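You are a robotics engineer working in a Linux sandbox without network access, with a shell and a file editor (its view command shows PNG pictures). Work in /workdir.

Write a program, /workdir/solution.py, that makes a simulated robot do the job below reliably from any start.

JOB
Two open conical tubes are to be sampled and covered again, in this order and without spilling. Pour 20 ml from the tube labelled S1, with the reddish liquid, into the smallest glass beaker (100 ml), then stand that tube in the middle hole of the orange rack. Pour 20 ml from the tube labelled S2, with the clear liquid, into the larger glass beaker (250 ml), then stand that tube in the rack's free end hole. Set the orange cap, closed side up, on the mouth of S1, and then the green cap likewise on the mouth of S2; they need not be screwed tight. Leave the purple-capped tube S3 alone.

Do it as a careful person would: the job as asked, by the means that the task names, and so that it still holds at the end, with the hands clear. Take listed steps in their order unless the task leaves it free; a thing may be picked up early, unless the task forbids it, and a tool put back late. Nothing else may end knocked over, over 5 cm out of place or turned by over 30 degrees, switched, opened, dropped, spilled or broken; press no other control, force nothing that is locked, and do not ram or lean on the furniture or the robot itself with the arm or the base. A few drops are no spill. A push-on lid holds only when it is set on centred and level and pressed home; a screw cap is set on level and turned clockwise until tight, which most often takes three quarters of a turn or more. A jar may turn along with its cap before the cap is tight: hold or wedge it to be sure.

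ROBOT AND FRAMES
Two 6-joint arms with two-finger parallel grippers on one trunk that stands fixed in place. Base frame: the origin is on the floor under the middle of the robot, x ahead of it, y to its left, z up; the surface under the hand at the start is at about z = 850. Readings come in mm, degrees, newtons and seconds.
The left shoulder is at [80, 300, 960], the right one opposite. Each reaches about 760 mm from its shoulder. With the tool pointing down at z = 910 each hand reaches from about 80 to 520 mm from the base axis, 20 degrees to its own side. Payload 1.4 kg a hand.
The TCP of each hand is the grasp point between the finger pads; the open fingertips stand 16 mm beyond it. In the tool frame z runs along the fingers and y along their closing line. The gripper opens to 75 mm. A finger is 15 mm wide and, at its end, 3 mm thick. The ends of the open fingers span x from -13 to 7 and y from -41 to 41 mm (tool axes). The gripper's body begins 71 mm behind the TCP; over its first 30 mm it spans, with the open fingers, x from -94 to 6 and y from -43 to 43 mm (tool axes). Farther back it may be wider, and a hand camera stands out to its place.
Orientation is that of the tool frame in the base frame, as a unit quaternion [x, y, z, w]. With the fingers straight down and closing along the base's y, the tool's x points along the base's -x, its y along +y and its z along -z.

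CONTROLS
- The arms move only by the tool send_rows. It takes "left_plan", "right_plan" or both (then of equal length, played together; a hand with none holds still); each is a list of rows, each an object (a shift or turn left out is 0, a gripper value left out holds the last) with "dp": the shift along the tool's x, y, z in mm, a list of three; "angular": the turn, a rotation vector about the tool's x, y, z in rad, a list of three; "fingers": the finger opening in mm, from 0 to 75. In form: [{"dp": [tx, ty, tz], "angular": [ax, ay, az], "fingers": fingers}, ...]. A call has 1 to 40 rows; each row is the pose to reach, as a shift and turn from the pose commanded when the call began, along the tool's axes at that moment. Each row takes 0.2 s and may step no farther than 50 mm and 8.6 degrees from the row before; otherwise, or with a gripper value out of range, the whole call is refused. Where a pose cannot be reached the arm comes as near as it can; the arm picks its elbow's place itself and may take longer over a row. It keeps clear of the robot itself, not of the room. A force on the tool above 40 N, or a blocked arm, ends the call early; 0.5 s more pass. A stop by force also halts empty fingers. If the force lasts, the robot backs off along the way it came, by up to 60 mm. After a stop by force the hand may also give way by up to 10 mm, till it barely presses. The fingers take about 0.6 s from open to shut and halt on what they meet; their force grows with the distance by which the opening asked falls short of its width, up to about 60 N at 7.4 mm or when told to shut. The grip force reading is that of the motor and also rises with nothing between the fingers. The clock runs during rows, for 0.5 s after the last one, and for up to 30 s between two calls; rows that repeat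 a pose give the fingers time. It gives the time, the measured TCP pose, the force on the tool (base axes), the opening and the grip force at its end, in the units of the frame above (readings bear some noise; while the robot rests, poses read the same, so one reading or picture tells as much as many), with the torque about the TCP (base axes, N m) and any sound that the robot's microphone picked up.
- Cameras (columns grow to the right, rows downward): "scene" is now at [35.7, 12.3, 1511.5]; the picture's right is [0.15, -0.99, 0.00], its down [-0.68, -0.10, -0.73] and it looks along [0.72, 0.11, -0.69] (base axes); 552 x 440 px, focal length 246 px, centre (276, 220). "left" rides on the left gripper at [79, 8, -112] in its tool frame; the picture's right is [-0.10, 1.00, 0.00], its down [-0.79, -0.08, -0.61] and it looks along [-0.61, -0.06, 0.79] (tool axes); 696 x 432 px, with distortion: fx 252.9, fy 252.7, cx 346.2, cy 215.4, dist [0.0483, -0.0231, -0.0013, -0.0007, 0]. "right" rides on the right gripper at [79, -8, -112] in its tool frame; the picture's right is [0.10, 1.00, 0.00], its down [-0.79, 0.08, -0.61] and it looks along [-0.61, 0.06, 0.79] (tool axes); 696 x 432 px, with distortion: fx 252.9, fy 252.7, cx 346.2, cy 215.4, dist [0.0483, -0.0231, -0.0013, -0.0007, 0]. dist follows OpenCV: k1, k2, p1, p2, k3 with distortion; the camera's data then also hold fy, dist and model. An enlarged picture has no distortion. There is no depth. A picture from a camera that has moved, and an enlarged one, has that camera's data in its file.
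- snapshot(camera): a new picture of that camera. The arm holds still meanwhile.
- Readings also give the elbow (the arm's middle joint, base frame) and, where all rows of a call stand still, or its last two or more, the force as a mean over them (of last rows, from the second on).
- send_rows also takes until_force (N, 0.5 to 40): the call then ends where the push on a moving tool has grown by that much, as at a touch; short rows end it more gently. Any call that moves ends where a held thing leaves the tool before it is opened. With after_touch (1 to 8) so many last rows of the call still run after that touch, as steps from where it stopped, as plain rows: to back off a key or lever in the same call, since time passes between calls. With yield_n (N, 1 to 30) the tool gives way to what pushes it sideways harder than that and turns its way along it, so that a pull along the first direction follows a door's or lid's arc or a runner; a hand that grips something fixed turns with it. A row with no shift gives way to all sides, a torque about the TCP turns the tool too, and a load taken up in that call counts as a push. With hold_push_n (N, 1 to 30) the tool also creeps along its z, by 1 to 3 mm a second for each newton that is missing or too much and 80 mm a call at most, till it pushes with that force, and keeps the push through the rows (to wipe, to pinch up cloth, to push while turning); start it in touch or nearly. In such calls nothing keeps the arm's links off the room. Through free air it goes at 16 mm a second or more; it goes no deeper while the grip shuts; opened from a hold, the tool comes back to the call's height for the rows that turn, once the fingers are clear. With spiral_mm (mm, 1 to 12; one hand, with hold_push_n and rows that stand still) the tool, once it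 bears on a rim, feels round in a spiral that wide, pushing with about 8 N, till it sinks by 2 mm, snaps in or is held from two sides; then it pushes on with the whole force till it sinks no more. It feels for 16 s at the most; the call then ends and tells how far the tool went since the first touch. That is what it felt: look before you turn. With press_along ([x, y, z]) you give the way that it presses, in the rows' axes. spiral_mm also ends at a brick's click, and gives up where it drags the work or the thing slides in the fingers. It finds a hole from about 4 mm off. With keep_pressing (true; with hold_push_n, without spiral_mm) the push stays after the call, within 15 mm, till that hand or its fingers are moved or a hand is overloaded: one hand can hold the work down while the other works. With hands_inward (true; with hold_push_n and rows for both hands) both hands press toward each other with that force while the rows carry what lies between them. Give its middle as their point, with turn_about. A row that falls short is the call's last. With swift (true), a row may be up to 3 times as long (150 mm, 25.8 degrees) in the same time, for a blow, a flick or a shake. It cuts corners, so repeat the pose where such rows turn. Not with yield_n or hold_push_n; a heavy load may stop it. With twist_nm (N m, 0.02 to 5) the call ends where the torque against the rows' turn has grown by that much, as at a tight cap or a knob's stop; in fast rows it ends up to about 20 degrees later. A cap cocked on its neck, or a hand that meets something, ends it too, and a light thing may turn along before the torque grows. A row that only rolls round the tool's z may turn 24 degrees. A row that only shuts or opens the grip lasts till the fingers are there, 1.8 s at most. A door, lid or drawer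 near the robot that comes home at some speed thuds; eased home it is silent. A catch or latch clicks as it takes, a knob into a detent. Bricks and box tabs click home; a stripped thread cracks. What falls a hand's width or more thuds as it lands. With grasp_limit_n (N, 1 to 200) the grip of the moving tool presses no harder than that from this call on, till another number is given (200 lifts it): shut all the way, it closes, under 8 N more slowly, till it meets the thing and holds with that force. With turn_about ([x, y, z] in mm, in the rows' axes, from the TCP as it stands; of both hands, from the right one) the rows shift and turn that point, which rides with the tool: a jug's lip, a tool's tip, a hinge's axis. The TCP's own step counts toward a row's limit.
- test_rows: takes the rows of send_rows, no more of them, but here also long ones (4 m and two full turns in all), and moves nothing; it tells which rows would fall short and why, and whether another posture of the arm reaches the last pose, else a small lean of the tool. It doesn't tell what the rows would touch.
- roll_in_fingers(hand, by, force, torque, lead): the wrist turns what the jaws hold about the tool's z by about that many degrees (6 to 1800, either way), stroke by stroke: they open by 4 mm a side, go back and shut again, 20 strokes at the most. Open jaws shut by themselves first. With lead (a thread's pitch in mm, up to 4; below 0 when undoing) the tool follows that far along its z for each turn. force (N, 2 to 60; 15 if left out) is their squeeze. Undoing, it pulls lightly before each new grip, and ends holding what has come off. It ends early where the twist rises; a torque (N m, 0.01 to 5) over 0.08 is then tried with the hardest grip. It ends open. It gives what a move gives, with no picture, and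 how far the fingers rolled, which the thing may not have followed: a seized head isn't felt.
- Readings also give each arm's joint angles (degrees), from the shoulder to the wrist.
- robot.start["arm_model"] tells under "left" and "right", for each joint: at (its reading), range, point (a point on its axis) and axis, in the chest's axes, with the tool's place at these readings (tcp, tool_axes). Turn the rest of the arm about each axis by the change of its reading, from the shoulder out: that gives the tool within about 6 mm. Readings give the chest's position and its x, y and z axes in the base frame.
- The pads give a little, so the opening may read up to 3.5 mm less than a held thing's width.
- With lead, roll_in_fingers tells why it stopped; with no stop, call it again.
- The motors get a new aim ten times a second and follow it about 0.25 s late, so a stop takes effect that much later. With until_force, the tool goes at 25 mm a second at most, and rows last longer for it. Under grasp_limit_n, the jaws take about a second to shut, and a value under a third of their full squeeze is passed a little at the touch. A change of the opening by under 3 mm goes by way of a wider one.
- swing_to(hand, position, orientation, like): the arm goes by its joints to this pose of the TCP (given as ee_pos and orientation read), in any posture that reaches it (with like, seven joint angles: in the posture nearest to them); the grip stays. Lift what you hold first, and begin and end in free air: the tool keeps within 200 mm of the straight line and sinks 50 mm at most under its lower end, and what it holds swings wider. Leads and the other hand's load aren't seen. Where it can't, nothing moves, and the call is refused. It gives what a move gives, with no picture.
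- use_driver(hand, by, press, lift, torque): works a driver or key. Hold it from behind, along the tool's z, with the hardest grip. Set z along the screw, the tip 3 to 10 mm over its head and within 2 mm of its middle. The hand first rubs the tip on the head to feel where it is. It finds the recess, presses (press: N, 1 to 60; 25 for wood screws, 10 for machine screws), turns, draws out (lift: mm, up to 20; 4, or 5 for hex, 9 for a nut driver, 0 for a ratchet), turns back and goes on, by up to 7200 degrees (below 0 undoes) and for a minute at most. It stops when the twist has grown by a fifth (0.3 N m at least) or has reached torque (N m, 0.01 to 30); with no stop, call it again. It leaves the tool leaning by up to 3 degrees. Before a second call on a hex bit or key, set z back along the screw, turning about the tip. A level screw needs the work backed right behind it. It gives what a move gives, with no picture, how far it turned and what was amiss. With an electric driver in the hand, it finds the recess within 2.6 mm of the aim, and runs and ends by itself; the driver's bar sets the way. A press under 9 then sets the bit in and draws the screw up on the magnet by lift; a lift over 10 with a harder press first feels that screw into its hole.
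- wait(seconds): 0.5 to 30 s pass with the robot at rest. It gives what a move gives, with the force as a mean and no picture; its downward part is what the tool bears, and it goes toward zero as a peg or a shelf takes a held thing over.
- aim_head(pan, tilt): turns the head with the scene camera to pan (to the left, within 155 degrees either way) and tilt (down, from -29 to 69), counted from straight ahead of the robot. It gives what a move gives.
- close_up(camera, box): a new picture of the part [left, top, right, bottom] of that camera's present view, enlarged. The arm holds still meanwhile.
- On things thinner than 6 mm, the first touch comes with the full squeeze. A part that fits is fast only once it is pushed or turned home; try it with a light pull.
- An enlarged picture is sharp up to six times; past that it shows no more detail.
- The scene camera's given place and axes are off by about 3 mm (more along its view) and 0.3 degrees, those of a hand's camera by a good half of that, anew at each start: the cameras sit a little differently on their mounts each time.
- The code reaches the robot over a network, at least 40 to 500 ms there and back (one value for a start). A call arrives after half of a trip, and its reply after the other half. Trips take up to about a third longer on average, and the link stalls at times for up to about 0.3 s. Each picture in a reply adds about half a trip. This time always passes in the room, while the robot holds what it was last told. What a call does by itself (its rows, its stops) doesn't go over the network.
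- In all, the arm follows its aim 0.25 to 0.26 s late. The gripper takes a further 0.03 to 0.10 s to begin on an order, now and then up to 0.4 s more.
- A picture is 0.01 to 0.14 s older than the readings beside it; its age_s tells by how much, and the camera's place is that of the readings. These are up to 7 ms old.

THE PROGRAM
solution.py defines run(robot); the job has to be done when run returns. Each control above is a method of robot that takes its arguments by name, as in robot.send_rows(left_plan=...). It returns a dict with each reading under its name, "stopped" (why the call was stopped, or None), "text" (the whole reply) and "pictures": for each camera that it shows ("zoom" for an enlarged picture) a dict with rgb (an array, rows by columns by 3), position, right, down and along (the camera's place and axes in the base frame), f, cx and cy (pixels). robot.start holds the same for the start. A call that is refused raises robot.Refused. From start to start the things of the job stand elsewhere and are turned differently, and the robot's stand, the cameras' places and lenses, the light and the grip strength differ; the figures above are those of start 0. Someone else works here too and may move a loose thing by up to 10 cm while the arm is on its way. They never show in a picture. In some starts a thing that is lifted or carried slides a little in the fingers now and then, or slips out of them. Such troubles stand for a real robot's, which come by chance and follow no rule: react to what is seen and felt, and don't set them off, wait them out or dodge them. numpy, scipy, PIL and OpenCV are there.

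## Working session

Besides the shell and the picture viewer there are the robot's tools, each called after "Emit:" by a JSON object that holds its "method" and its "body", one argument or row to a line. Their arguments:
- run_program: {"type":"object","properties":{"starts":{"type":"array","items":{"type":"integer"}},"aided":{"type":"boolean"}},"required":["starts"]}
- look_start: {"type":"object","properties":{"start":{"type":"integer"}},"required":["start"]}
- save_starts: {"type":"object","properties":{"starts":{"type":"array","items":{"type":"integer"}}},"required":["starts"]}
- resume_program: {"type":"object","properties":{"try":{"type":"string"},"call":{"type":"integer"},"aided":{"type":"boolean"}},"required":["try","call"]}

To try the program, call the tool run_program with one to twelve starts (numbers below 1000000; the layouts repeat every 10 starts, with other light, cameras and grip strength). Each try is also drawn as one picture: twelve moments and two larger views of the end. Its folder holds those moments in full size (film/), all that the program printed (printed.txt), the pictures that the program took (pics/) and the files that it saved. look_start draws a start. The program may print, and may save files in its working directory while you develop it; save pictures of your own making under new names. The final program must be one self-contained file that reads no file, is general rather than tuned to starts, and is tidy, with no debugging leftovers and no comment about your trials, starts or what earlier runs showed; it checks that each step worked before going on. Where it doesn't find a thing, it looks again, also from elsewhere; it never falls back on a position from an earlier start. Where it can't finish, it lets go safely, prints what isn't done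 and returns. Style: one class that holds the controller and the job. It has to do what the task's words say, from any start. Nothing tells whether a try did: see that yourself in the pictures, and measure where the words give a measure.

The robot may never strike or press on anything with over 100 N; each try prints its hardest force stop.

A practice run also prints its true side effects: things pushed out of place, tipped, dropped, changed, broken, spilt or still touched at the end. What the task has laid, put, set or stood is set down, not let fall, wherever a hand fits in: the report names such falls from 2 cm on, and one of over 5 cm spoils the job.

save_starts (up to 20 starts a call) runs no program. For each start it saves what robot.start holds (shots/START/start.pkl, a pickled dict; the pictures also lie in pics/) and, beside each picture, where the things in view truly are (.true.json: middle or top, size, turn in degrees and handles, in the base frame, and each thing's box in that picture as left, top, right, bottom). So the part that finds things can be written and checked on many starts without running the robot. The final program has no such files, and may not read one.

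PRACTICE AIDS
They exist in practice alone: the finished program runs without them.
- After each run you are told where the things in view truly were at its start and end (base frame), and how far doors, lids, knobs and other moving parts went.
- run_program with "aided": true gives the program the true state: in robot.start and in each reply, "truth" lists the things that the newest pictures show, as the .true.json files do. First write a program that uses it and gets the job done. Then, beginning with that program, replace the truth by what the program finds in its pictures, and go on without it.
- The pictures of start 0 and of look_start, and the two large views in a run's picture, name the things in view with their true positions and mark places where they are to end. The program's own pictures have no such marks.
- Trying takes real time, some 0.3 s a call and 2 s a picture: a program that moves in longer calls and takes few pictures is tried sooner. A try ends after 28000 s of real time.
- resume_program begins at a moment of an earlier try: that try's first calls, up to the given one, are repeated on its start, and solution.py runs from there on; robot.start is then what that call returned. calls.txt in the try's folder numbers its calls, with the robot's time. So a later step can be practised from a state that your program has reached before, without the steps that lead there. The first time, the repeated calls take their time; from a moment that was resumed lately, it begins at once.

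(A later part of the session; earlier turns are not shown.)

```bash
cd /workdir && cat dev/p1_geom.py dev/p2_vision.py
```

```text
from types import SimpleNamespace

import cv2
import numpy as np
from scipy.ndimage import gaussian_filter1d
from scipy.spatial.transform import Rotation
from scipy.stats import theilslopes

X, Y, Z = np.eye(3)
BENCH = 850.0
WORK_AREA = np.array([[300.0, -420.0], [790.0, 420.0]])
SIDE, OTHER = {"left": 1, "right": -1}, {"left": "right", "right": "left"}

# The arm. Joint angles are in degrees and counted for both arms as for the right one.
PAN, SHOULDER, PITCH, YAW, ROLL = 0, 1, 3, 4, 5
JOINT_MIN = np.array([-140, -88, 2, -88, 2, -118.0])
JOINT_MAX = np.array([140, 118, 175, 88, 178, 118.0])
UPPER_ARM, FOREARM, WRIST = 264.0, np.array([245.0, 0, 60]), 74.0
TCP_FROM_WRIST = np.array([44.0, 0, 166.3])
TOOL_AHEAD = np.array([[0, 0, 1], [0, 1, 0], [-1, 0, 0.0]])
FRICTION = np.array([0.25, 0.6, 0.55, 0.35, 0.3, 0.3])
BACKLASH = np.array([0.13, 0.035, 0.01, 0.01, 0.09, 0.02])


# ---------------------------------------------------------------- poses (4 x 4 matrices)

def unit(v):
    return v / (np.linalg.norm(v, axis=-1, keepdims=True) + 1e-12)


def turn(axis, degrees):
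    """Rotation matrices about one axis."""
    vectors = np.radians(np.asarray(degrees, float))[..., None] * unit(np.asarray(axis, float))
    return Rotation.from_rotvec(vectors.reshape(-1, 3)).as_matrix().reshape(vectors.shape + (3,))


def pose(position=(0, 0, 0), rotation=np.eye(3)):
    position, rotation = np.asarray(position, float), np.asarray(rotation, float)
    result = np.zeros(np.broadcast_shapes(position.shape[:-1], rotation.shape[:-2]) + (4, 4))
    result[..., :3, :3], result[..., :3, 3], result[..., 3, 3] = rotation, position, 1
    return result


def place(frame):
    return frame[..., :3, 3]


def inverse(frame):
    return np.linalg.inv(frame)


def carry(frame, points):
    """Points given in a frame, in the axes that the frame is given in."""
    return np.asarray(points, float) @ np.swapaxes(frame[..., :3, :3], -1, -2) + (
        place(frame) if frame.ndim == 2 else place(frame)[..., None, :])


def shifted(frame, shift):
    return pose(shift) @ frame


def from_step(step):
    """The pose for a shift in mm and a rotation vector in degrees."""
    return pose(step[..., :3], Rotation.from_rotvec(np.radians(step[..., 3:])).as_matrix())


def to_step(frame):
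    return np.concatenate([place(frame), np.degrees(Rotation.from_matrix(frame[..., :3, :3]).as_rotvec())], -1)


def upright(frame):
    """The same pose, turned by as little as makes its z point up."""
    return pose(place(frame), Rotation.align_vectors([Z], [frame[:3, 2]])[0].as_matrix() @ frame[:3, :3])


def lean(frame):
    return np.degrees(np.arccos(min(1, frame[2, 2])))


def heading(yaw, pitch, roll=0.0):
    """Tool orientation with the fingers turned left by yaw and down by pitch."""
    return turn(Z, yaw) @ turn(Y, pitch) @ turn(X, roll) @ TOOL_AHEAD


def yaw_of(tool):
    return np.degrees(np.arctan2(tool[..., 1, 2], tool[..., 0, 2]))


def between(start, end, mm, degrees):
    """Poses on the straight way from start to end, eased at both ends, in steps no longer than given."""
    shift = place(end) - place(start)
    spin = to_step(inverse(start) @ end)[3:]
    steps = max(np.linalg.norm(shift) / mm, np.linalg.norm(spin) / degrees)
    count = int(np.ceil(steps)) + (2 if steps > 1.5 else 0)
    speed = np.minimum(1, np.minimum(np.arange(count) + 0.5, np.arange(count)[::-1] + 0.5) / 2) if count else np.ones(1)
    share = (np.cumsum(speed) / speed.sum())[:, None]
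    return pose(place(start) + share * shift,
                start[:3, :3] @ Rotation.from_rotvec(np.radians(share * spin)).as_matrix())


# ---------------------------------------------------------------- kinematics

def arm_base(hand):
    return np.array([60.0, 300.0 * SIDE[hand], 960.0])


def tool_pose(hand, q):
    q = np.asarray(q, float)
    axes = turn(Z, q[..., 0])
    point = arm_base(hand) + 20 * axes[..., 0]
    axes = axes @ turn(Y, q[..., 1])
    point = point + UPPER_ARM * axes[..., 2]
    axes = axes @ turn(Y, q[..., 2] - 90)
    point = point + axes @ FOREARM
    axes = axes @ turn(Y, q[..., 3])
    point = point + WRIST * axes[..., 0]
    axes = axes @ turn(Z, 90 - q[..., 4]) @ turn(X, q[..., 5]) @ TOOL_AHEAD
    return pose(point + axes @ TCP_FROM_WRIST, axes)


def joint_angles(hand, tool):
    """The elbow-up joint angles for tool poses; not a number where they are too far away."""
    wrist = place(tool) - tool[..., :3, :3] @ TCP_FROM_WRIST - arm_base(hand)
    pan = np.arctan2(wrist[..., 1], wrist[..., 0])
    axes = turn(Z, -np.degrees(pan)) @ tool[..., :3, :3] @ TOOL_AHEAD.T
    yaw = np.arcsin(np.clip(axes[..., 1, 0], -1, 1))
    pitch = np.arctan2(-axes[..., 2, 0], axes[..., 0, 0])
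    roll = np.arctan2(-axes[..., 1, 2], axes[..., 1, 1])
    out = np.hypot(wrist[..., 0], wrist[..., 1]) - 20 - WRIST * np.cos(pitch)
    up = wrist[..., 2] + WRIST * np.sin(pitch)
    forearm = np.linalg.norm(FOREARM)
    cosine = (out ** 2 + up ** 2 - UPPER_ARM ** 2 - forearm ** 2) / (2 * UPPER_ARM * forearm)
    bend = np.arccos(np.where(np.abs(cosine) < 1, cosine, np.nan))
    shoulder = np.arctan2(out, up) - np.arctan2(forearm * np.sin(bend), UPPER_ARM + forearm * np.cos(bend))
    elbow = bend + np.arctan2(FOREARM[2], FOREARM[0])
    return np.degrees(np.stack([pan, shoulder, elbow, pitch - shoulder - elbow + np.pi / 2, np.pi / 2 - yaw, roll], -1))


def joint_room(q):
    """Degrees left to the nearest joint limit or to the stretched elbow."""
    room = np.minimum(q - JOINT_MIN, JOINT_MAX - q).min(-1)
    return np.nan_to_num(np.minimum(room, (q[..., 2] - 22) / 4), nan=-90)


def sag(q):
    """How far the joints give under the arm's weight, beyond what their motors read."""
    upper, fore, wrist = np.radians([q[..., 1], q[..., 1] + q[..., 2] - 90, q[..., 1] + q[..., 2] + q[..., 3] - 90])
    give = np.zeros(q.shape)
    give[..., 1] = 0.43 * np.sin(upper) + 0.24 * np.cos(fore)
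    give[..., 3] = 0.55 * np.cos(wrist)
    return give


# ---------------------------------------------------------------- pictures

def make_view(picture, bench=None):
    """A picture with its camera: frame has the picture's right, down and along as its axes."""
    left, _, right = np.linalg.svd(np.column_stack([picture["right"], picture["down"], picture["along"]]))
    rgb = picture["rgb"].astype(np.float32)
    return SimpleNamespace(
        rgb=rgb, bench=bench_colour(rgb) if bench is None else bench, blurs={},
        frame=pose(picture["position"], left @ right), focal=np.array([picture["f"], picture.get("fy", picture["f"])]),
        centre=np.array([picture["cx"], picture["cy"]]) - 0.5, distortion=np.array(picture.get("dist", np.zeros(5)), float))


def bench_colour(rgb):
    hue, saturation, value = np.moveaxis(cv2.cvtColor(rgb / 255, cv2.COLOR_RGB2HSV), -1, 0)
    beige = (hue > 20) & (hue < 110) & (saturation > 0.08) & (saturation < 0.45) & (value > 0.45)
    return np.median(rgb[beige] if beige.any() else rgb.reshape(-1, 3), 0)


def blurred(view, blur):
    """The logarithm of a picture's colours relative to the bench's, blurred."""
    if blur not in view.blurs:
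        view.blurs[blur] = np.log((cv2.GaussianBlur(view.rgb, (0, 0), blur) + 10) / (view.bench + 10))
    return view.blurs[blur]


def project(view, points):
    local = (np.asarray(points, float) - place(view.frame)) @ view.frame[:3, :3]
    depth = np.maximum(local[..., 2], 1e-3)
    x, y = np.clip(local[..., 0] / depth, -1.8, 1.8), np.clip(local[..., 1] / depth, -1.3, 1.3)
    if view.distortion.any():
        k1, k2, p1, p2, k3 = view.distortion
        r2 = x * x + y * y
        gain = 1 + r2 * (k1 + r2 * (k2 + r2 * k3))
        x, y = x * gain + 2 * p1 * x * y + p2 * (r2 + 2 * x * x), y * gain + p1 * (r2 + 2 * y * y) + 2 * p2 * x * y
    return np.stack([x, y], -1) * view.focal + view.centre


def rays(view, pixels):
    flat = (np.asarray(pixels, float) - view.centre) / view.focal
    if view.distortion.any():
        flat = cv2.undistortPoints(flat.reshape(-1, 1, 2), np.eye(3), view.distortion).reshape(flat.shape)
    return unit(np.concatenate([flat, np.ones(flat.shape[:-1] + (1,))], -1) @ view.frame[:3, :3].T)


def at_height(view, pixels, height):
    """Where the sight lines of pixels meet a level plane."""
    lines = rays(view, pixels)
    return place(view.frame) + lines * ((height - place(view.frame)[2]) / np.minimum(lines[..., 2:], -1e-3))


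def in_view(view, pixels, margin=3):
    return ((pixels > margin) & (pixels < np.array(view.rgb.shape[1::-1]) - 1 - margin)).all(-1)


def sample(image, pixels):
    grid = np.ascontiguousarray(pixels.reshape(-1, pixels.shape[-2], 2), np.float32)
    values = cv2.remap(image, grid, None, cv2.INTER_LINEAR, borderMode=cv2.BORDER_REPLICATE)
    return values.reshape(pixels.shape[:-1] + image.shape[2:])


def joined(curves):
    return tuple(np.concatenate(part) for part in zip(*curves))


def box(low, high):
    return np.array([(x, y, z) for x in (low[0], high[0]) for y in (low[1], high[1]) for z in (low[2], high[2])], float)


# ---------------------------------------------------------------- the rack, which also serves as a gauge

RACK_HOLES = np.array([-84.0, -42, 0, 42, 84])
HOLES = {"S3": RACK_HOLES[0], "S1": RACK_HOLES[2], "S2": RACK_HOLES[4]}
RACK_TOP, RACK_UNDER, RACK_FLOOR, HOLE_RADIUS = 54.3, 50.1, 3.8, 15.5
RACK_BOARDS = [((-36, -110, 0), (36, 110, RACK_FLOOR)), ((-30, -110, 0), (30, -106, RACK_TOP)),
               ((-30, 106, 0), (30, 110, RACK_TOP)), ((-30, -110, RACK_UNDER), (30, 110, RACK_TOP))]


def orange(colours):
    """How orange colours are that are given relative to the bench's."""
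    return colours[..., 0] - colours[..., 2]


def rack_edges():
    """Points on the rack's edges, and the edges' directions there."""
    def line(start, end, spacing):
        run = np.subtract(end, start)
        count = int(np.linalg.norm(run) / spacing)
        return start + run * ((np.arange(count) + 0.5) / count)[:, None], np.tile(unit(run), (count, 1))

    out = turn(Z, np.arange(0, 360, 15)) @ X
    curves = [(HOLE_RADIUS * out + [0, hole, z], np.cross(Z, out)) for hole in RACK_HOLES for z in (RACK_UNDER, RACK_TOP)]
    for s in (-1, 1):
        curves += [line((s * x, -108, z), (s * x, 108, z), 5)
                   for x, z in ((36, 0), (36, RACK_FLOOR), (30, RACK_UNDER), (30, RACK_TOP))]
        curves += [line((s * 30, y, 6), (s * 30, y, 48), 4) for y in (-110, -106, 106, 110)]
        curves += [line((-x, s * 110, z), (x, s * 110, z), 4) for x, z in ((34, 0), (28, RACK_TOP))]
    return joined(curves)


def hits_rack(eye, lines):
    hit = []
    for low, high in RACK_BOARDS:
        a, b = (low - eye) / (lines + 1e-12), (high - eye) / (lines + 1e-12)
        enter, leave = np.minimum(a, b).max(-1), np.maximum(a, b).min(-1)
        hit.append((enter < leave) & (enter > 0))
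    ends = [eye + lines * along[..., None] for along in (enter, leave)]
    for hole in RACK_HOLES:
        hit[-1] &= ~np.all([np.hypot(end[..., 0], end[..., 1] - hole) < HOLE_RADIUS for end in ends], 0)
    return np.any(hit, 0)


def rack_outline(view, frame):
    """The edge points that lie on the rack's outline in a view, their pixels and outward normals there."""
    eye = carry(inverse(frame), place(view.frame))
    points, tangents = rack_edges()
    pixels = project(view, carry(frame, points))
    normals = unit(project(view, carry(frame, points + 0.2 * tangents)) - pixels)[:, ::-1] * [1, -1]
    scale = view.focal[0] / np.linalg.norm(eye - points, axis=1, keepdims=True)
    hit = [hits_rack(eye, rays(view, pixels + mm * scale * normals) @ frame[:3, :3]) for mm in (-1.8, -0.35, 0.35, 1.8)]
    keep = (hit[0] == hit[1]) & (hit[2] == hit[3]) & (hit[1] != hit[2]) & in_view(view, pixels)
    keep &= (carry(frame, points) - place(view.frame)) @ view.frame[:3, 2] > 20
    return points[keep], pixels[keep], (normals * np.where(hit[1], 1, -1)[:, None])[keep]


def orange_edges(view, pixels, normals, reach):
    """How far along each normal orange gives way to a pale background, and whether it does."""
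    offsets = np.arange(-reach - 4, reach + 4.01, 0.5)
    profiles = sample(view.rgb, pixels[:, None] + normals[:, None] * offsets[:, None]) / view.bench
    beyond = profiles[:, np.minimum(np.arange(len(offsets)) + 6, len(offsets) - 1)]
    fall = -gaussian_filter1d(orange(profiles), 1.5, axis=1, order=1) * ((orange(beyond) < 0.25) & (beyond[..., 1] > 0.42))
    best = 8 + fall[:, 8:-8].argmax(1)
    before, peak, after = (fall[np.arange(len(best)), best + k] for k in (-1, 0, 1))
    fine = np.clip(0.5 * (before - after) / np.minimum(before - 2 * peak + after, -1e-8), -1, 1)
    return offsets[best] + 0.5 * fine, (peak > 0.025) & (before <= peak) & (after <= peak)


def fit_rack(view, guess, spread, reach):
    """Moves the rack from a guessed pose until its outline lies on the picture's edges.

    spread is the guess's uncertainty in the rack's axes (mm, degrees), reach the first search width
    in pixels. Gives the pose and the weight of the evidence for it, or None if the rack is not there.
    """
    frame, prior = guess, np.diag(1 / np.array(spread, float) ** 2)
    for width in np.geomspace(reach, 2, 6).round():
        points, pixels, normals = rack_outline(view, frame)
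        if len(points) < 30:
            return None
        offsets, found = orange_edges(view, pixels, normals, width)
        points, normals, targets = points[found], normals[found], (pixels + normals * offsets[:, None])[found]
        for _ in range(3):
            miss, *nudged = (((project(view, carry(frame @ from_step(step), points)) - targets) * normals).sum(1)
                             for step in 0.01 * np.eye(7, 6, -1))
            slopes = (np.array(nudged) - miss).T / 0.01
            weighted = slopes.T / (1 + (4 * miss / width) ** 2) / (0.3 * width) ** 2
            pull = weighted @ miss + prior @ to_step(inverse(guess) @ frame)
            frame = frame @ from_step(-np.linalg.solve(weighted @ slopes + prior, pull))
    count = int((np.abs(miss) < 0.6 + view.focal[0] / 700).sum())
    fit = SimpleNamespace(frame=frame, weight=weighted @ slopes, count=count, share=count / len(found))
    return fit if count >= 30 and fit.share >= 0.3 else None


def swivel_onto_rack(view, frame, degrees):
    """The rack's pose after the swivel about the camera that best lays it on the orange in the picture."""
    points, _, normals = rack_outline(view, frame)
    if not len(points):
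        return frame
    mask = cv2.GaussianBlur((orange(view.rgb / view.bench) > 0.4).astype(np.float32), (0, 0), 2.5)
    steps = np.arange(-degrees, degrees + 0.1, 0.8)
    turns = np.stack(np.meshgrid(steps, steps, steps[::4]), -1).reshape(-1, 3)
    frames = view.frame @ from_step(np.hstack([0 * turns, turns])) @ inverse(view.frame) @ frame
    pixels = project(view, carry(frames, points))
    return frames[(sample(mask, pixels - 3 * normals) - sample(mask, pixels + 3 * normals)).sum(1).argmax()]


def rough_rack(view):
    """The pose of the largest orange patch on the bench, with its y along the patch, or None."""
    mask = (orange(view.rgb / view.bench) > 0.5).astype(np.uint8)
    _, labels = cv2.connectedComponents(cv2.morphologyEx(mask, cv2.MORPH_CLOSE, np.ones((3, 3))))
    spots = at_height(view, np.argwhere(mask)[:, ::-1], BENCH + 0.7 * RACK_TOP)[:, :2] if mask.any() else np.zeros((0, 2))
    labels = labels[mask > 0] * ((spots > WORK_AREA[0]) & (spots < WORK_AREA[1])).all(1)
    if np.count_nonzero(labels) < 100:
        return None
    middle, size, angle = cv2.minAreaRect(spots[labels == np.bincount(labels[labels > 0]).argmax()].astype(np.float32))
    return pose((*middle, BENCH), turn(Z, angle + 90 * (size[0] > size[1])))
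```

```bash
cd /workdir && cat dev/p2c_glass.py dev/p2b_plan.py
```

```text
# ---------------------------------------------------------------- finding round things

TUBE_RADIUS, TUBE_HEIGHT, BORE, CONE_TOP = 14.0, 113.0, 13.2, 16.6
CAP_RADIUS, CAP_HEIGHT = 17.4, 11.6
ML_PER_MM = np.pi * BORE ** 2 / 1000

# Ways in which a thing's pose is searched: shifts in mm and turns in degrees, in its own axes.
SLIDE, SHIFT, FREE = np.eye(6)[:2], np.eye(6)[:3], np.eye(6)[:5]
UNPINCHED = np.array([1, 0, 1, 0, 1, 0])      # the ways that two pads, which close along y, leave open


def arc(eye, radius, height, first, last, count, up):
    """Points, tangents and outward directions on a ring, between two angles counted from the eye's side."""
    angles = np.arctan2(eye[1], eye[0]) + np.radians(np.linspace(first, last, count))
    out = np.column_stack([np.cos(angles), np.sin(angles), np.zeros(count)])
    return radius * out + height * Z, np.cross(Z, out), np.tile(up * Z, (count, 1))


def sides(eye, radius, low, high, count):
    """The same for the two lines along which a cylinder turns away from the eye."""
    spread = np.degrees(np.arccos(min(1, radius / np.hypot(eye[0], eye[1]))))
    feet = np.repeat(arc(eye, radius, 0, -spread, spread, 2, 0)[0], count, 0)
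    return feet + np.tile(np.linspace(low, high, count), 2)[:, None] * Z, np.tile(Z, (2 * count, 1)), unit(feet)


def end_arc(eye, radius, height, count, up):
    """The half of a cylinder's upper (up is 1) or lower (-1) edge that lies on its outline."""
    return arc(eye, radius, height, *((100, 260) if up * (eye[2] - height) > 0 else (-80, 80)), count, up)


def cylinder(eye, radius, height, count):
    """The outline of a cylinder, with about count points on each of its four parts."""
    return joined([end_arc(eye, radius, height, count, 1), end_arc(eye, radius, 0, count, -1),
                   sides(eye, radius, 1, height - 1, int(np.clip(count * height / (3 * radius), 4, count)))])


def plastic_contrast(inside, _on, outside):
    return ((inside - outside) @ np.array([[-1, 0], [0, -1.6], [1, 1]], np.float32)).max(-1) / 0.08


def glass_contrast(inside, on, outside):
    return (np.minimum(inside, outside) - on).mean(-1) / 0.04


def redness(colours):
    return colours[..., 0] - colours[..., 1]


def tube_shape(red):
    def body(colours):
        return redness(colours) > 0.3 if red else (redness(colours) < 0.1) & (colours[..., 2] - colours[..., 0] > 0.05)

    def edges(eye):
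        return joined([cylinder(eye, TUBE_RADIUS, TUBE_HEIGHT, 18), arc(eye, BORE, CONE_TOP, -70, 70, 14 * red, -1)])

    return SimpleNamespace(radius=TUBE_RADIUS, height=TUBE_HEIGHT, contrast=plastic_contrast, edges=edges,
                           body=body, body_heights=(20, 28), surface=surface_shape(red))


def surface_shape(red):
    """The near and far edges of a liquid's surface. Clear liquid is darker between them, red liquid is redder below."""
    def edges(eye):
        points, tangents, up = joined([arc(eye, BORE, 0, middle - 66, middle + 66, 27, 1) for middle in (0, 180)])
        return points, tangents, up if red else unit(points)

    def red_above(colours, floor):
        return np.maximum(redness(colours) - floor, 0) / 0.08

    if not red:
        return SimpleNamespace(edges=edges, contrast=lambda inside, _on, outside: (outside - inside)[..., 1] / 0.12)
    higher = SimpleNamespace(edges=lambda eye: arc(eye, BORE, 3.5, 114, 246, 27, 1),
                             contrast=lambda _inside, on, _outside: red_above(on, 0.1))
    return SimpleNamespace(edges=edges, lacks=higher,
                           contrast=lambda inside, _on, outside: red_above(inside, 0.05) - red_above(outside, 0.05))


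def cap_shape(tint):
    tint = np.array(tint, np.float32)
    return SimpleNamespace(radius=CAP_RADIUS, height=CAP_HEIGHT, body_heights=(6, 11), body=lambda colours: colours @ tint > 0.45,
                           contrast=lambda inside, _on, outside: (inside - outside) @ tint / 0.5,
                           edges=lambda eye: cylinder(eye, CAP_RADIUS, CAP_HEIGHT, 22))


def beaker_shape(radius, height):
    return SimpleNamespace(radius=radius + 1, height=height, contrast=glass_contrast, body_heights=(1.1 * height, 1.3 * height),
                           body=lambda colours: (np.ptp(colours, axis=-1) < 0.2) & (colours[..., 1] > -0.6),
                           edges=lambda eye: arc(eye, radius, height, -115, 115, 50, 1))


SHAPES = {"S1": tube_shape(True), "S2": tube_shape(False),
          "small beaker": beaker_shape(26.4, 70.5), "large beaker": beaker_shape(36.4, 95.5),
          "orange cap": cap_shape((1.2, -0.6, -0.6)), "green cap": cap_shape((-1, 1, 0))}
PURPLE_CAP = cap_shape((0, -1, 1))

# What is plain to see of a tube in the rack, and of one between the fingers.
TUBE_TOP = SimpleNamespace(radius=TUBE_RADIUS, height=TUBE_HEIGHT, contrast=plastic_contrast,
                           edges=lambda eye: sides(eye, TUBE_RADIUS, 60, TUBE_HEIGHT - 6, 24))
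TUBE_ENDS = SimpleNamespace(radius=TUBE_RADIUS, height=TUBE_HEIGHT, contrast=plastic_contrast, edges=lambda eye: joined([
    sides(eye, TUBE_RADIUS, 1, 15, 16), sides(eye, TUBE_RADIUS, 19, 42, 10), sides(eye, BORE, 19, 42, 10),
    end_arc(eye, TUBE_RADIUS, 0, 20, -1), end_arc(eye, BORE, CONE_TOP, 8, -1), end_arc(eye, TUBE_RADIUS, TUBE_HEIGHT, 8, 1)]))
TUBE_ENDS.lacks = SimpleNamespace(contrast=plastic_contrast, edges=lambda eye: sides(eye, TUBE_RADIUS, -15, -6, 8))


def extent(shape, frame):
    return carry(frame, box((-shape.radius, -shape.radius, 0), (shape.radius, shape.radius, shape.height)))


def match(view, shape, frames, mm):
    """For each pose of a shape, how well the picture bears it out to within some mm, up to 1."""
    eye = carry(inverse(frames[len(frames) // 2]), place(view.frame))
    blur = round(float(np.clip(max(mm, 0.25) * view.focal[0] / np.linalg.norm(eye), 0.9, 8)), 1)
    points, tangents, outward = shape.edges(eye)
    pixels, ahead, beyond = (project(view, carry(frames, points + 0.1 * way)) for way in (0, tangents, outward))
    normals = unit(ahead - pixels)[..., ::-1] * [1, -1]
    normals *= np.sign((normals * (beyond - pixels)).sum(-1, keepdims=True)) * 1.5 * blur
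    evidence = np.tanh(shape.contrast(*(sample(blurred(view, blur), pixels + k * normals) for k in (-1, 0, 1))))
    against = match(view, shape.lacks, frames, mm) if hasattr(shape, "lacks") else 0
    return (np.maximum(evidence, -0.3) * in_view(view, pixels)).mean(-1) - 0.4 * against


def home_in(views, shape, frame, ways, reach):
    """Searches round a pose along some ways (steps of about 1 mm), coarsely first. Gives the best pose and its match."""
    step = max(reach / {2: 12, 3: 6}.get(len(ways), 2), 0.4)
    while True:
        offsets = np.arange(-round(reach / step), round(reach / step) + 1) * step
        frames = frame @ from_step(np.stack(np.meshgrid(*[offsets] * len(ways)), -1).reshape(-1, len(ways)) @ ways)
        scores = np.mean([match(view, shape, frames, 0.6 * step) for view in views], 0)
        frame = frames[scores.argmax()]
        if step < 0.1:
            return frame, scores.max()
        reach, step = (1.4 if len(ways) < 4 else 0.8) * step, (0.5 if len(ways) < 4 else 0.8) * step


def fit_held(views, shape, frame):
    """The same for a thing between the fingers, where it may have slid or swung about their closing line."""
    swing = np.array([-np.radians(0.6 * shape.height), 0, 0, 0, 1, 0])
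    moved, _ = home_in(views, shape, frame, np.array([0.6 * FREE[0], FREE[2], swing]), 14)
    stayed, moved = (home_in(views, shape, guess, np.vstack([FREE[:3], 0.4 * FREE[3], swing]), 2) for guess in (frame, moved))
    return moved if moved[1] > stayed[1] + 0.02 else stayed


def sight_ways(view, tube):
    """Ways of shifting a tube as a camera sees its foot: along the tube, along the line of sight, and across both."""
    sight = unit(carry(inverse(tube), place(view.frame)) - 10 * Z)
    across = unit(np.cross(sight, Z))
    return np.array([np.cross(sight, across), sight, across]) @ SHIFT


def fit_foot(views, tube):
    """The pose of a tube, turned as given, that pictures from one camera show between the fingers, and its match."""
    ways = sight_ways(views[0], tube)
    tube, _ = home_in(views, TUBE_ENDS, tube, ways[:2] * [[1], [0.7]], 18)
    return home_in(views, TUBE_ENDS, tube, ways * [[0.5], [1.4], [0.5]], 4)


def centre_tube(view, tube):
    """Shifts a tube, and swings it about its y, onto the line midway between its sides, from its foot to the fingers."""
    across = unit(np.cross(carry(inverse(tube), place(view.frame)), Z))
    heights, offsets = np.arange(2.0, 52), np.arange(-19, 19.01, 0.1)
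    rows = sample(blurred(view, 0.9), project(view, carry(tube, heights[:, None, None] * Z + offsets[:, None] * across)))
    edges = []
    for inward in (rows[:, :190], rows[:, :-191:-1]):
        plastic = plastic_contrast(inward, None, inward[:, :20].mean(1, keepdims=True))
        edges.append((plastic > np.minimum(0.8, 0.5 * plastic[:, 30:75].max(1, keepdims=True))).argmax(1))
    slope, shift = theilslopes(0.05 * (edges[0] - edges[1]), heights)[:2]
    return tube @ pose(shift * across, turn(Y, np.degrees(slope) / across[0]))


def fit_swing(view, tube):
    """How a picture from aside shows a tube to have swung about its y, the fingers' closing line, and its match."""
    found, _ = home_in([view], TUBE_ENDS, tube, np.vstack([sight_ways(view, tube)[[0, 2]], 0.7 * FREE[4]]), 16)
    found = centre_tube(view, centre_tube(view, found))
    return pose(rotation=(inverse(tube) @ found)[:3, :3]), match(view, TUBE_ENDS, found[None], 0.4)[0]


def search(view, shape, taken):
    """The best place for a shape standing on the bench, of those that are not taken, and its match."""
    spots = np.mgrid[slice(*WORK_AREA[:, 0], 4), slice(*WORK_AREA[:, 1], 4), BENCH:BENCH + 1].reshape(3, -1).T
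    spots = spots[in_view(view, project(view, spots + 0.7 * shape.height * Z), 10) & ~taken(spots)]
    if not len(spots):
        return pose(), 0.0
    spots = spots[np.argsort(np.linalg.norm(place(view.frame) - spots, axis=1))]
    away = place(view.frame) - spots
    frames = pose(spots, turn(Z, np.degrees(np.arctan2(away[:, 1], away[:, 0]))))
    body = np.vstack([arc(X, 0.9 * shape.radius, z, -40, 40, 5, 0)[0] for z in shape.body_heights])
    coloured = 0.25 + 0.75 * shape.body(sample(blurred(view, 1), project(view, carry(frames, body)))).mean(-1)
    scores = coloured * np.concatenate([match(view, shape, part, 2) for part in np.array_split(frames, 1 + len(frames) // 1000)])
    best = [(*home_in([view], shape, pose(spots[i]), SLIDE, 4), coloured[i]) for i in np.argsort(scores)[-6:]]
    return max(((frame, score * colour) for frame, score, colour in best), key=lambda found: found[1])


def volume(views, surface, least, most):
    """The ml that pictures show in a tube, counted as if its bore went down to its foot; None if they do not show it.

    Each view has the tube's pose as found.
    """
    amounts, scores = np.arange(least, most, 0.05), 0
    for view in views:
        level = np.eye(3) - np.outer(Z, view.found[2, :3] / view.found[2, 2] - Z)
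        scores += match(view, surface, view.found @ pose(amounts[:, None] / ML_PER_MM * Z, level), 0.5) / len(views)
    return amounts[scores.argmax()] if scores.max() > 0.18 else None


# ---------------------------------------------------------------- room for the arm

CLEAR, GRIP_HEIGHT = BENCH + 143, 72.0
TRAVEL = CLEAR + GRIP_HEIGHT
FINGERTIP, RELEASE = np.array([7.0, 0, 16]), 18.0


def raised(tool, height=TRAVEL):
    return shifted(tool, (height - place(tool)[..., 2:]) * Z)


def hand_balls(hand, opening):
    """Balls (x, y, z, radius, in the tool frame) that cover the fingers, the gripper and its camera."""
    balls = [(x, y, -80, 10) for x in np.linspace(-86, -2, 6) for y in np.linspace(-33, 33, 5)]
    balls += [(-44, 0, z, 31) for z in (-105, -135)] + [(-84, 0, -102, 16), (79, 8 * SIDE[hand], -112, 19)]
    balls += [(x, 6 * SIDE[hand], -122, 12) for x in (0, 20, 40, 58)]
    for s in (-1, 1):
        for z, thick in ((13, 2), (2, 3.5), (-10, 6), (-23, 8.5), (-36, 11), (-50, 13), (-64, 13)):
            far = -78 if z < -55 else -8 + 0.65 * (z - 16) + thick / 2
            balls += [(x, s * (opening / 2 + thick + (16 - z) / 25), z, thick + 1)
                      for x in np.linspace(far, 7 - thick, 2 + int(-far / 14))]
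    return np.array(balls, float)


def tube_balls():
    return np.array([(0, 0, z, TUBE_RADIUS + 1) for z in np.linspace(8, TUBE_HEIGHT - 7, 9)])


def arm_balls(hand, tools, q):
    """Middles and radii of balls that cover the wrist and the forearm."""
    wrist = place(tools) - tools[..., :3, :3] @ TCP_FROM_WRIST
    pan, upper, pitch = (np.radians(a)[..., None] for a in (q[..., 0], q[..., 1], q[..., 1:4].sum(-1) - 90))
    out = np.cos(pan) * X + np.sin(pan) * Y
    joint = wrist - WRIST * (np.cos(pitch) * out - np.sin(pitch) * Z)
    motor = wrist + 45 * (np.sin(pitch) * out + np.cos(pitch) * Z)
    elbow = arm_base(hand) + 20 * out + UPPER_ARM * (np.sin(upper) * out + np.cos(upper) * Z)
    middles = [wrist, motor, (wrist + joint) / 2] + [joint + share * (elbow - joint) for share in (0, 0.2, 0.4, 0.6)]
    return np.stack(middles, -2), np.array([40, 42, 45, 52, 50, 50, 50.0])


def gaps(points, posts, rack):
    """The distance from points to the nearest of the rack and some upright cylinders (x, y, radius, top)."""
    def outside(parts):
        return np.linalg.norm(np.maximum(parts, 0), axis=-1) + np.minimum(parts.max(-1), 0)

    local = (points - place(rack)) @ rack[:3, :3]
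    nearest = outside(np.abs(local) - [33, 110, RACK_TOP])
    for x, y, radius, top in posts:
        across = np.hypot(points[..., 0] - x, points[..., 1] - y) - radius
        nearest = np.minimum(nearest, outside(np.stack([across, points[..., 2] - top], -1)))
    return nearest


def held_at(pitch, point, height):
    """The pose in the tool frame of an upright thing whose axis passes a point of the fingers at some height."""
    return inverse(pose(height * Z - heading(0, pitch) @ point, heading(0, pitch)))


# How things are taken: the hold, the opening, the squeeze, the ways in which they are searched from above, the heights
# at which the hand looks again on its way down, how far it trusts those looks (ahead, aside, up), and the height at
# which it carries them. entry is their pose over the opening that they are set in or on: the fit is close, so they
# come with one edge low, which hooks the rim; they are level again when they have sunk by sink.
# The first grip of each list is the usual one. The others serve where a thing is far off or hemmed in.
TUBE_GRIPS = [SimpleNamespace(hold=held_at(pitch, (-3, 0, 0), GRIP_HEIGHT), opening=opening, force=55, ways=SLIDE,
                              looks=(0,), trust=np.array([0.25, 1, 0.25]), travel=TRAVEL,
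                              entry=pose((-2.2, 0, 6), turn(Y, 8)), sink=9)
              for pitch, opening in ((28, 70), (28, 50), (20, 50))]
CAP_GRIPS = [SimpleNamespace(hold=held_at(pitch, (4.9, 0, 17.3), 2.2), opening=opening, force=15, ways=SHIFT,
                             looks=(25, 6), trust=np.ones(3), travel=CLEAR + 20,
                             entry=pose((-2.6, 0, 7), turn(Y, -10)), sink=5)
             for pitch, opening in ((58, 64), (66, 50), (50, 50))]

# Pouring. The liquid clings to the lip, so it only starts to run at CLING degrees past the tilt at which it stops.
# A portion of up to DAB ml is therefore dabbed out: the tube goes that much farther, and straight back.
DOSE, ML_PER_DEGREE, CLING, DAB = 20.0, 2.3, 1.5, 4.8
READY_TILT, TILTS = 56, (0, 15, 30, 42, 52, 60, 66, 72, 78, 83, 88)


def brim_tilt(volume):
    """The tilt at which a tube stops running with so many ml left in it."""
    return 91.2 - volume / ML_PER_DEGREE


def change(before, after):
    """How far, in mm, the ends of a tube have moved between two poses."""
    ends = [0 * Z, TUBE_HEIGHT * Z]
    return np.linalg.norm(carry(after, ends) - carry(before, ends), axis=1).max()


def pouring_poses(hold, spot, retreat, yaw, side, tilts):
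    """Tool poses that tilt a held tube, with its lip over a spot and the fingers' heading at yaw.

    side is the direction round the tube, from its x, in which it is tipped. Short of the tilt at which pouring
    can begin the lip is away from the spot, up to the whole retreat when the tube is upright.
    """
    tilts = np.asarray(tilts, float)
    out = turn(Z, side) @ X
    tipped = turn(np.cross(Z, out), tilts)
    fingers = tipped @ hold[2, :3]
    tipped = turn(Z, yaw - np.degrees(np.arctan2(fingers[:, 1], fingers[:, 0]))) @ tipped
    away = np.cos(np.radians(np.minimum(tilts / 66, 1) * 90))[:, None] ** 2 * retreat
    lip = TUBE_RADIUS * out + TUBE_HEIGHT * Z
    flow = unit((tipped @ (out + Z)) * [1, 1, 0])
    return pose(spot + away - 5 * flow - tipped @ lip, tipped) @ inverse(hold)


def stream_gap(hand, hold, side):
    """How near to the fingers the stream runs when a held tube is tipped to that side."""
    out = turn(Z, side) @ X
    down = np.sin(np.radians(78)) * out - np.cos(np.radians(78)) * Z
    stream = carry(hold, TUBE_RADIUS * out + TUBE_HEIGHT * Z + np.arange(0, 60, 3)[:, None] * down)
    balls = hand_balls(hand, 2 * TUBE_RADIUS)
    return (np.linalg.norm(stream[:, None] - balls[:, :3], axis=-1) - balls[:, 3]).min()
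```

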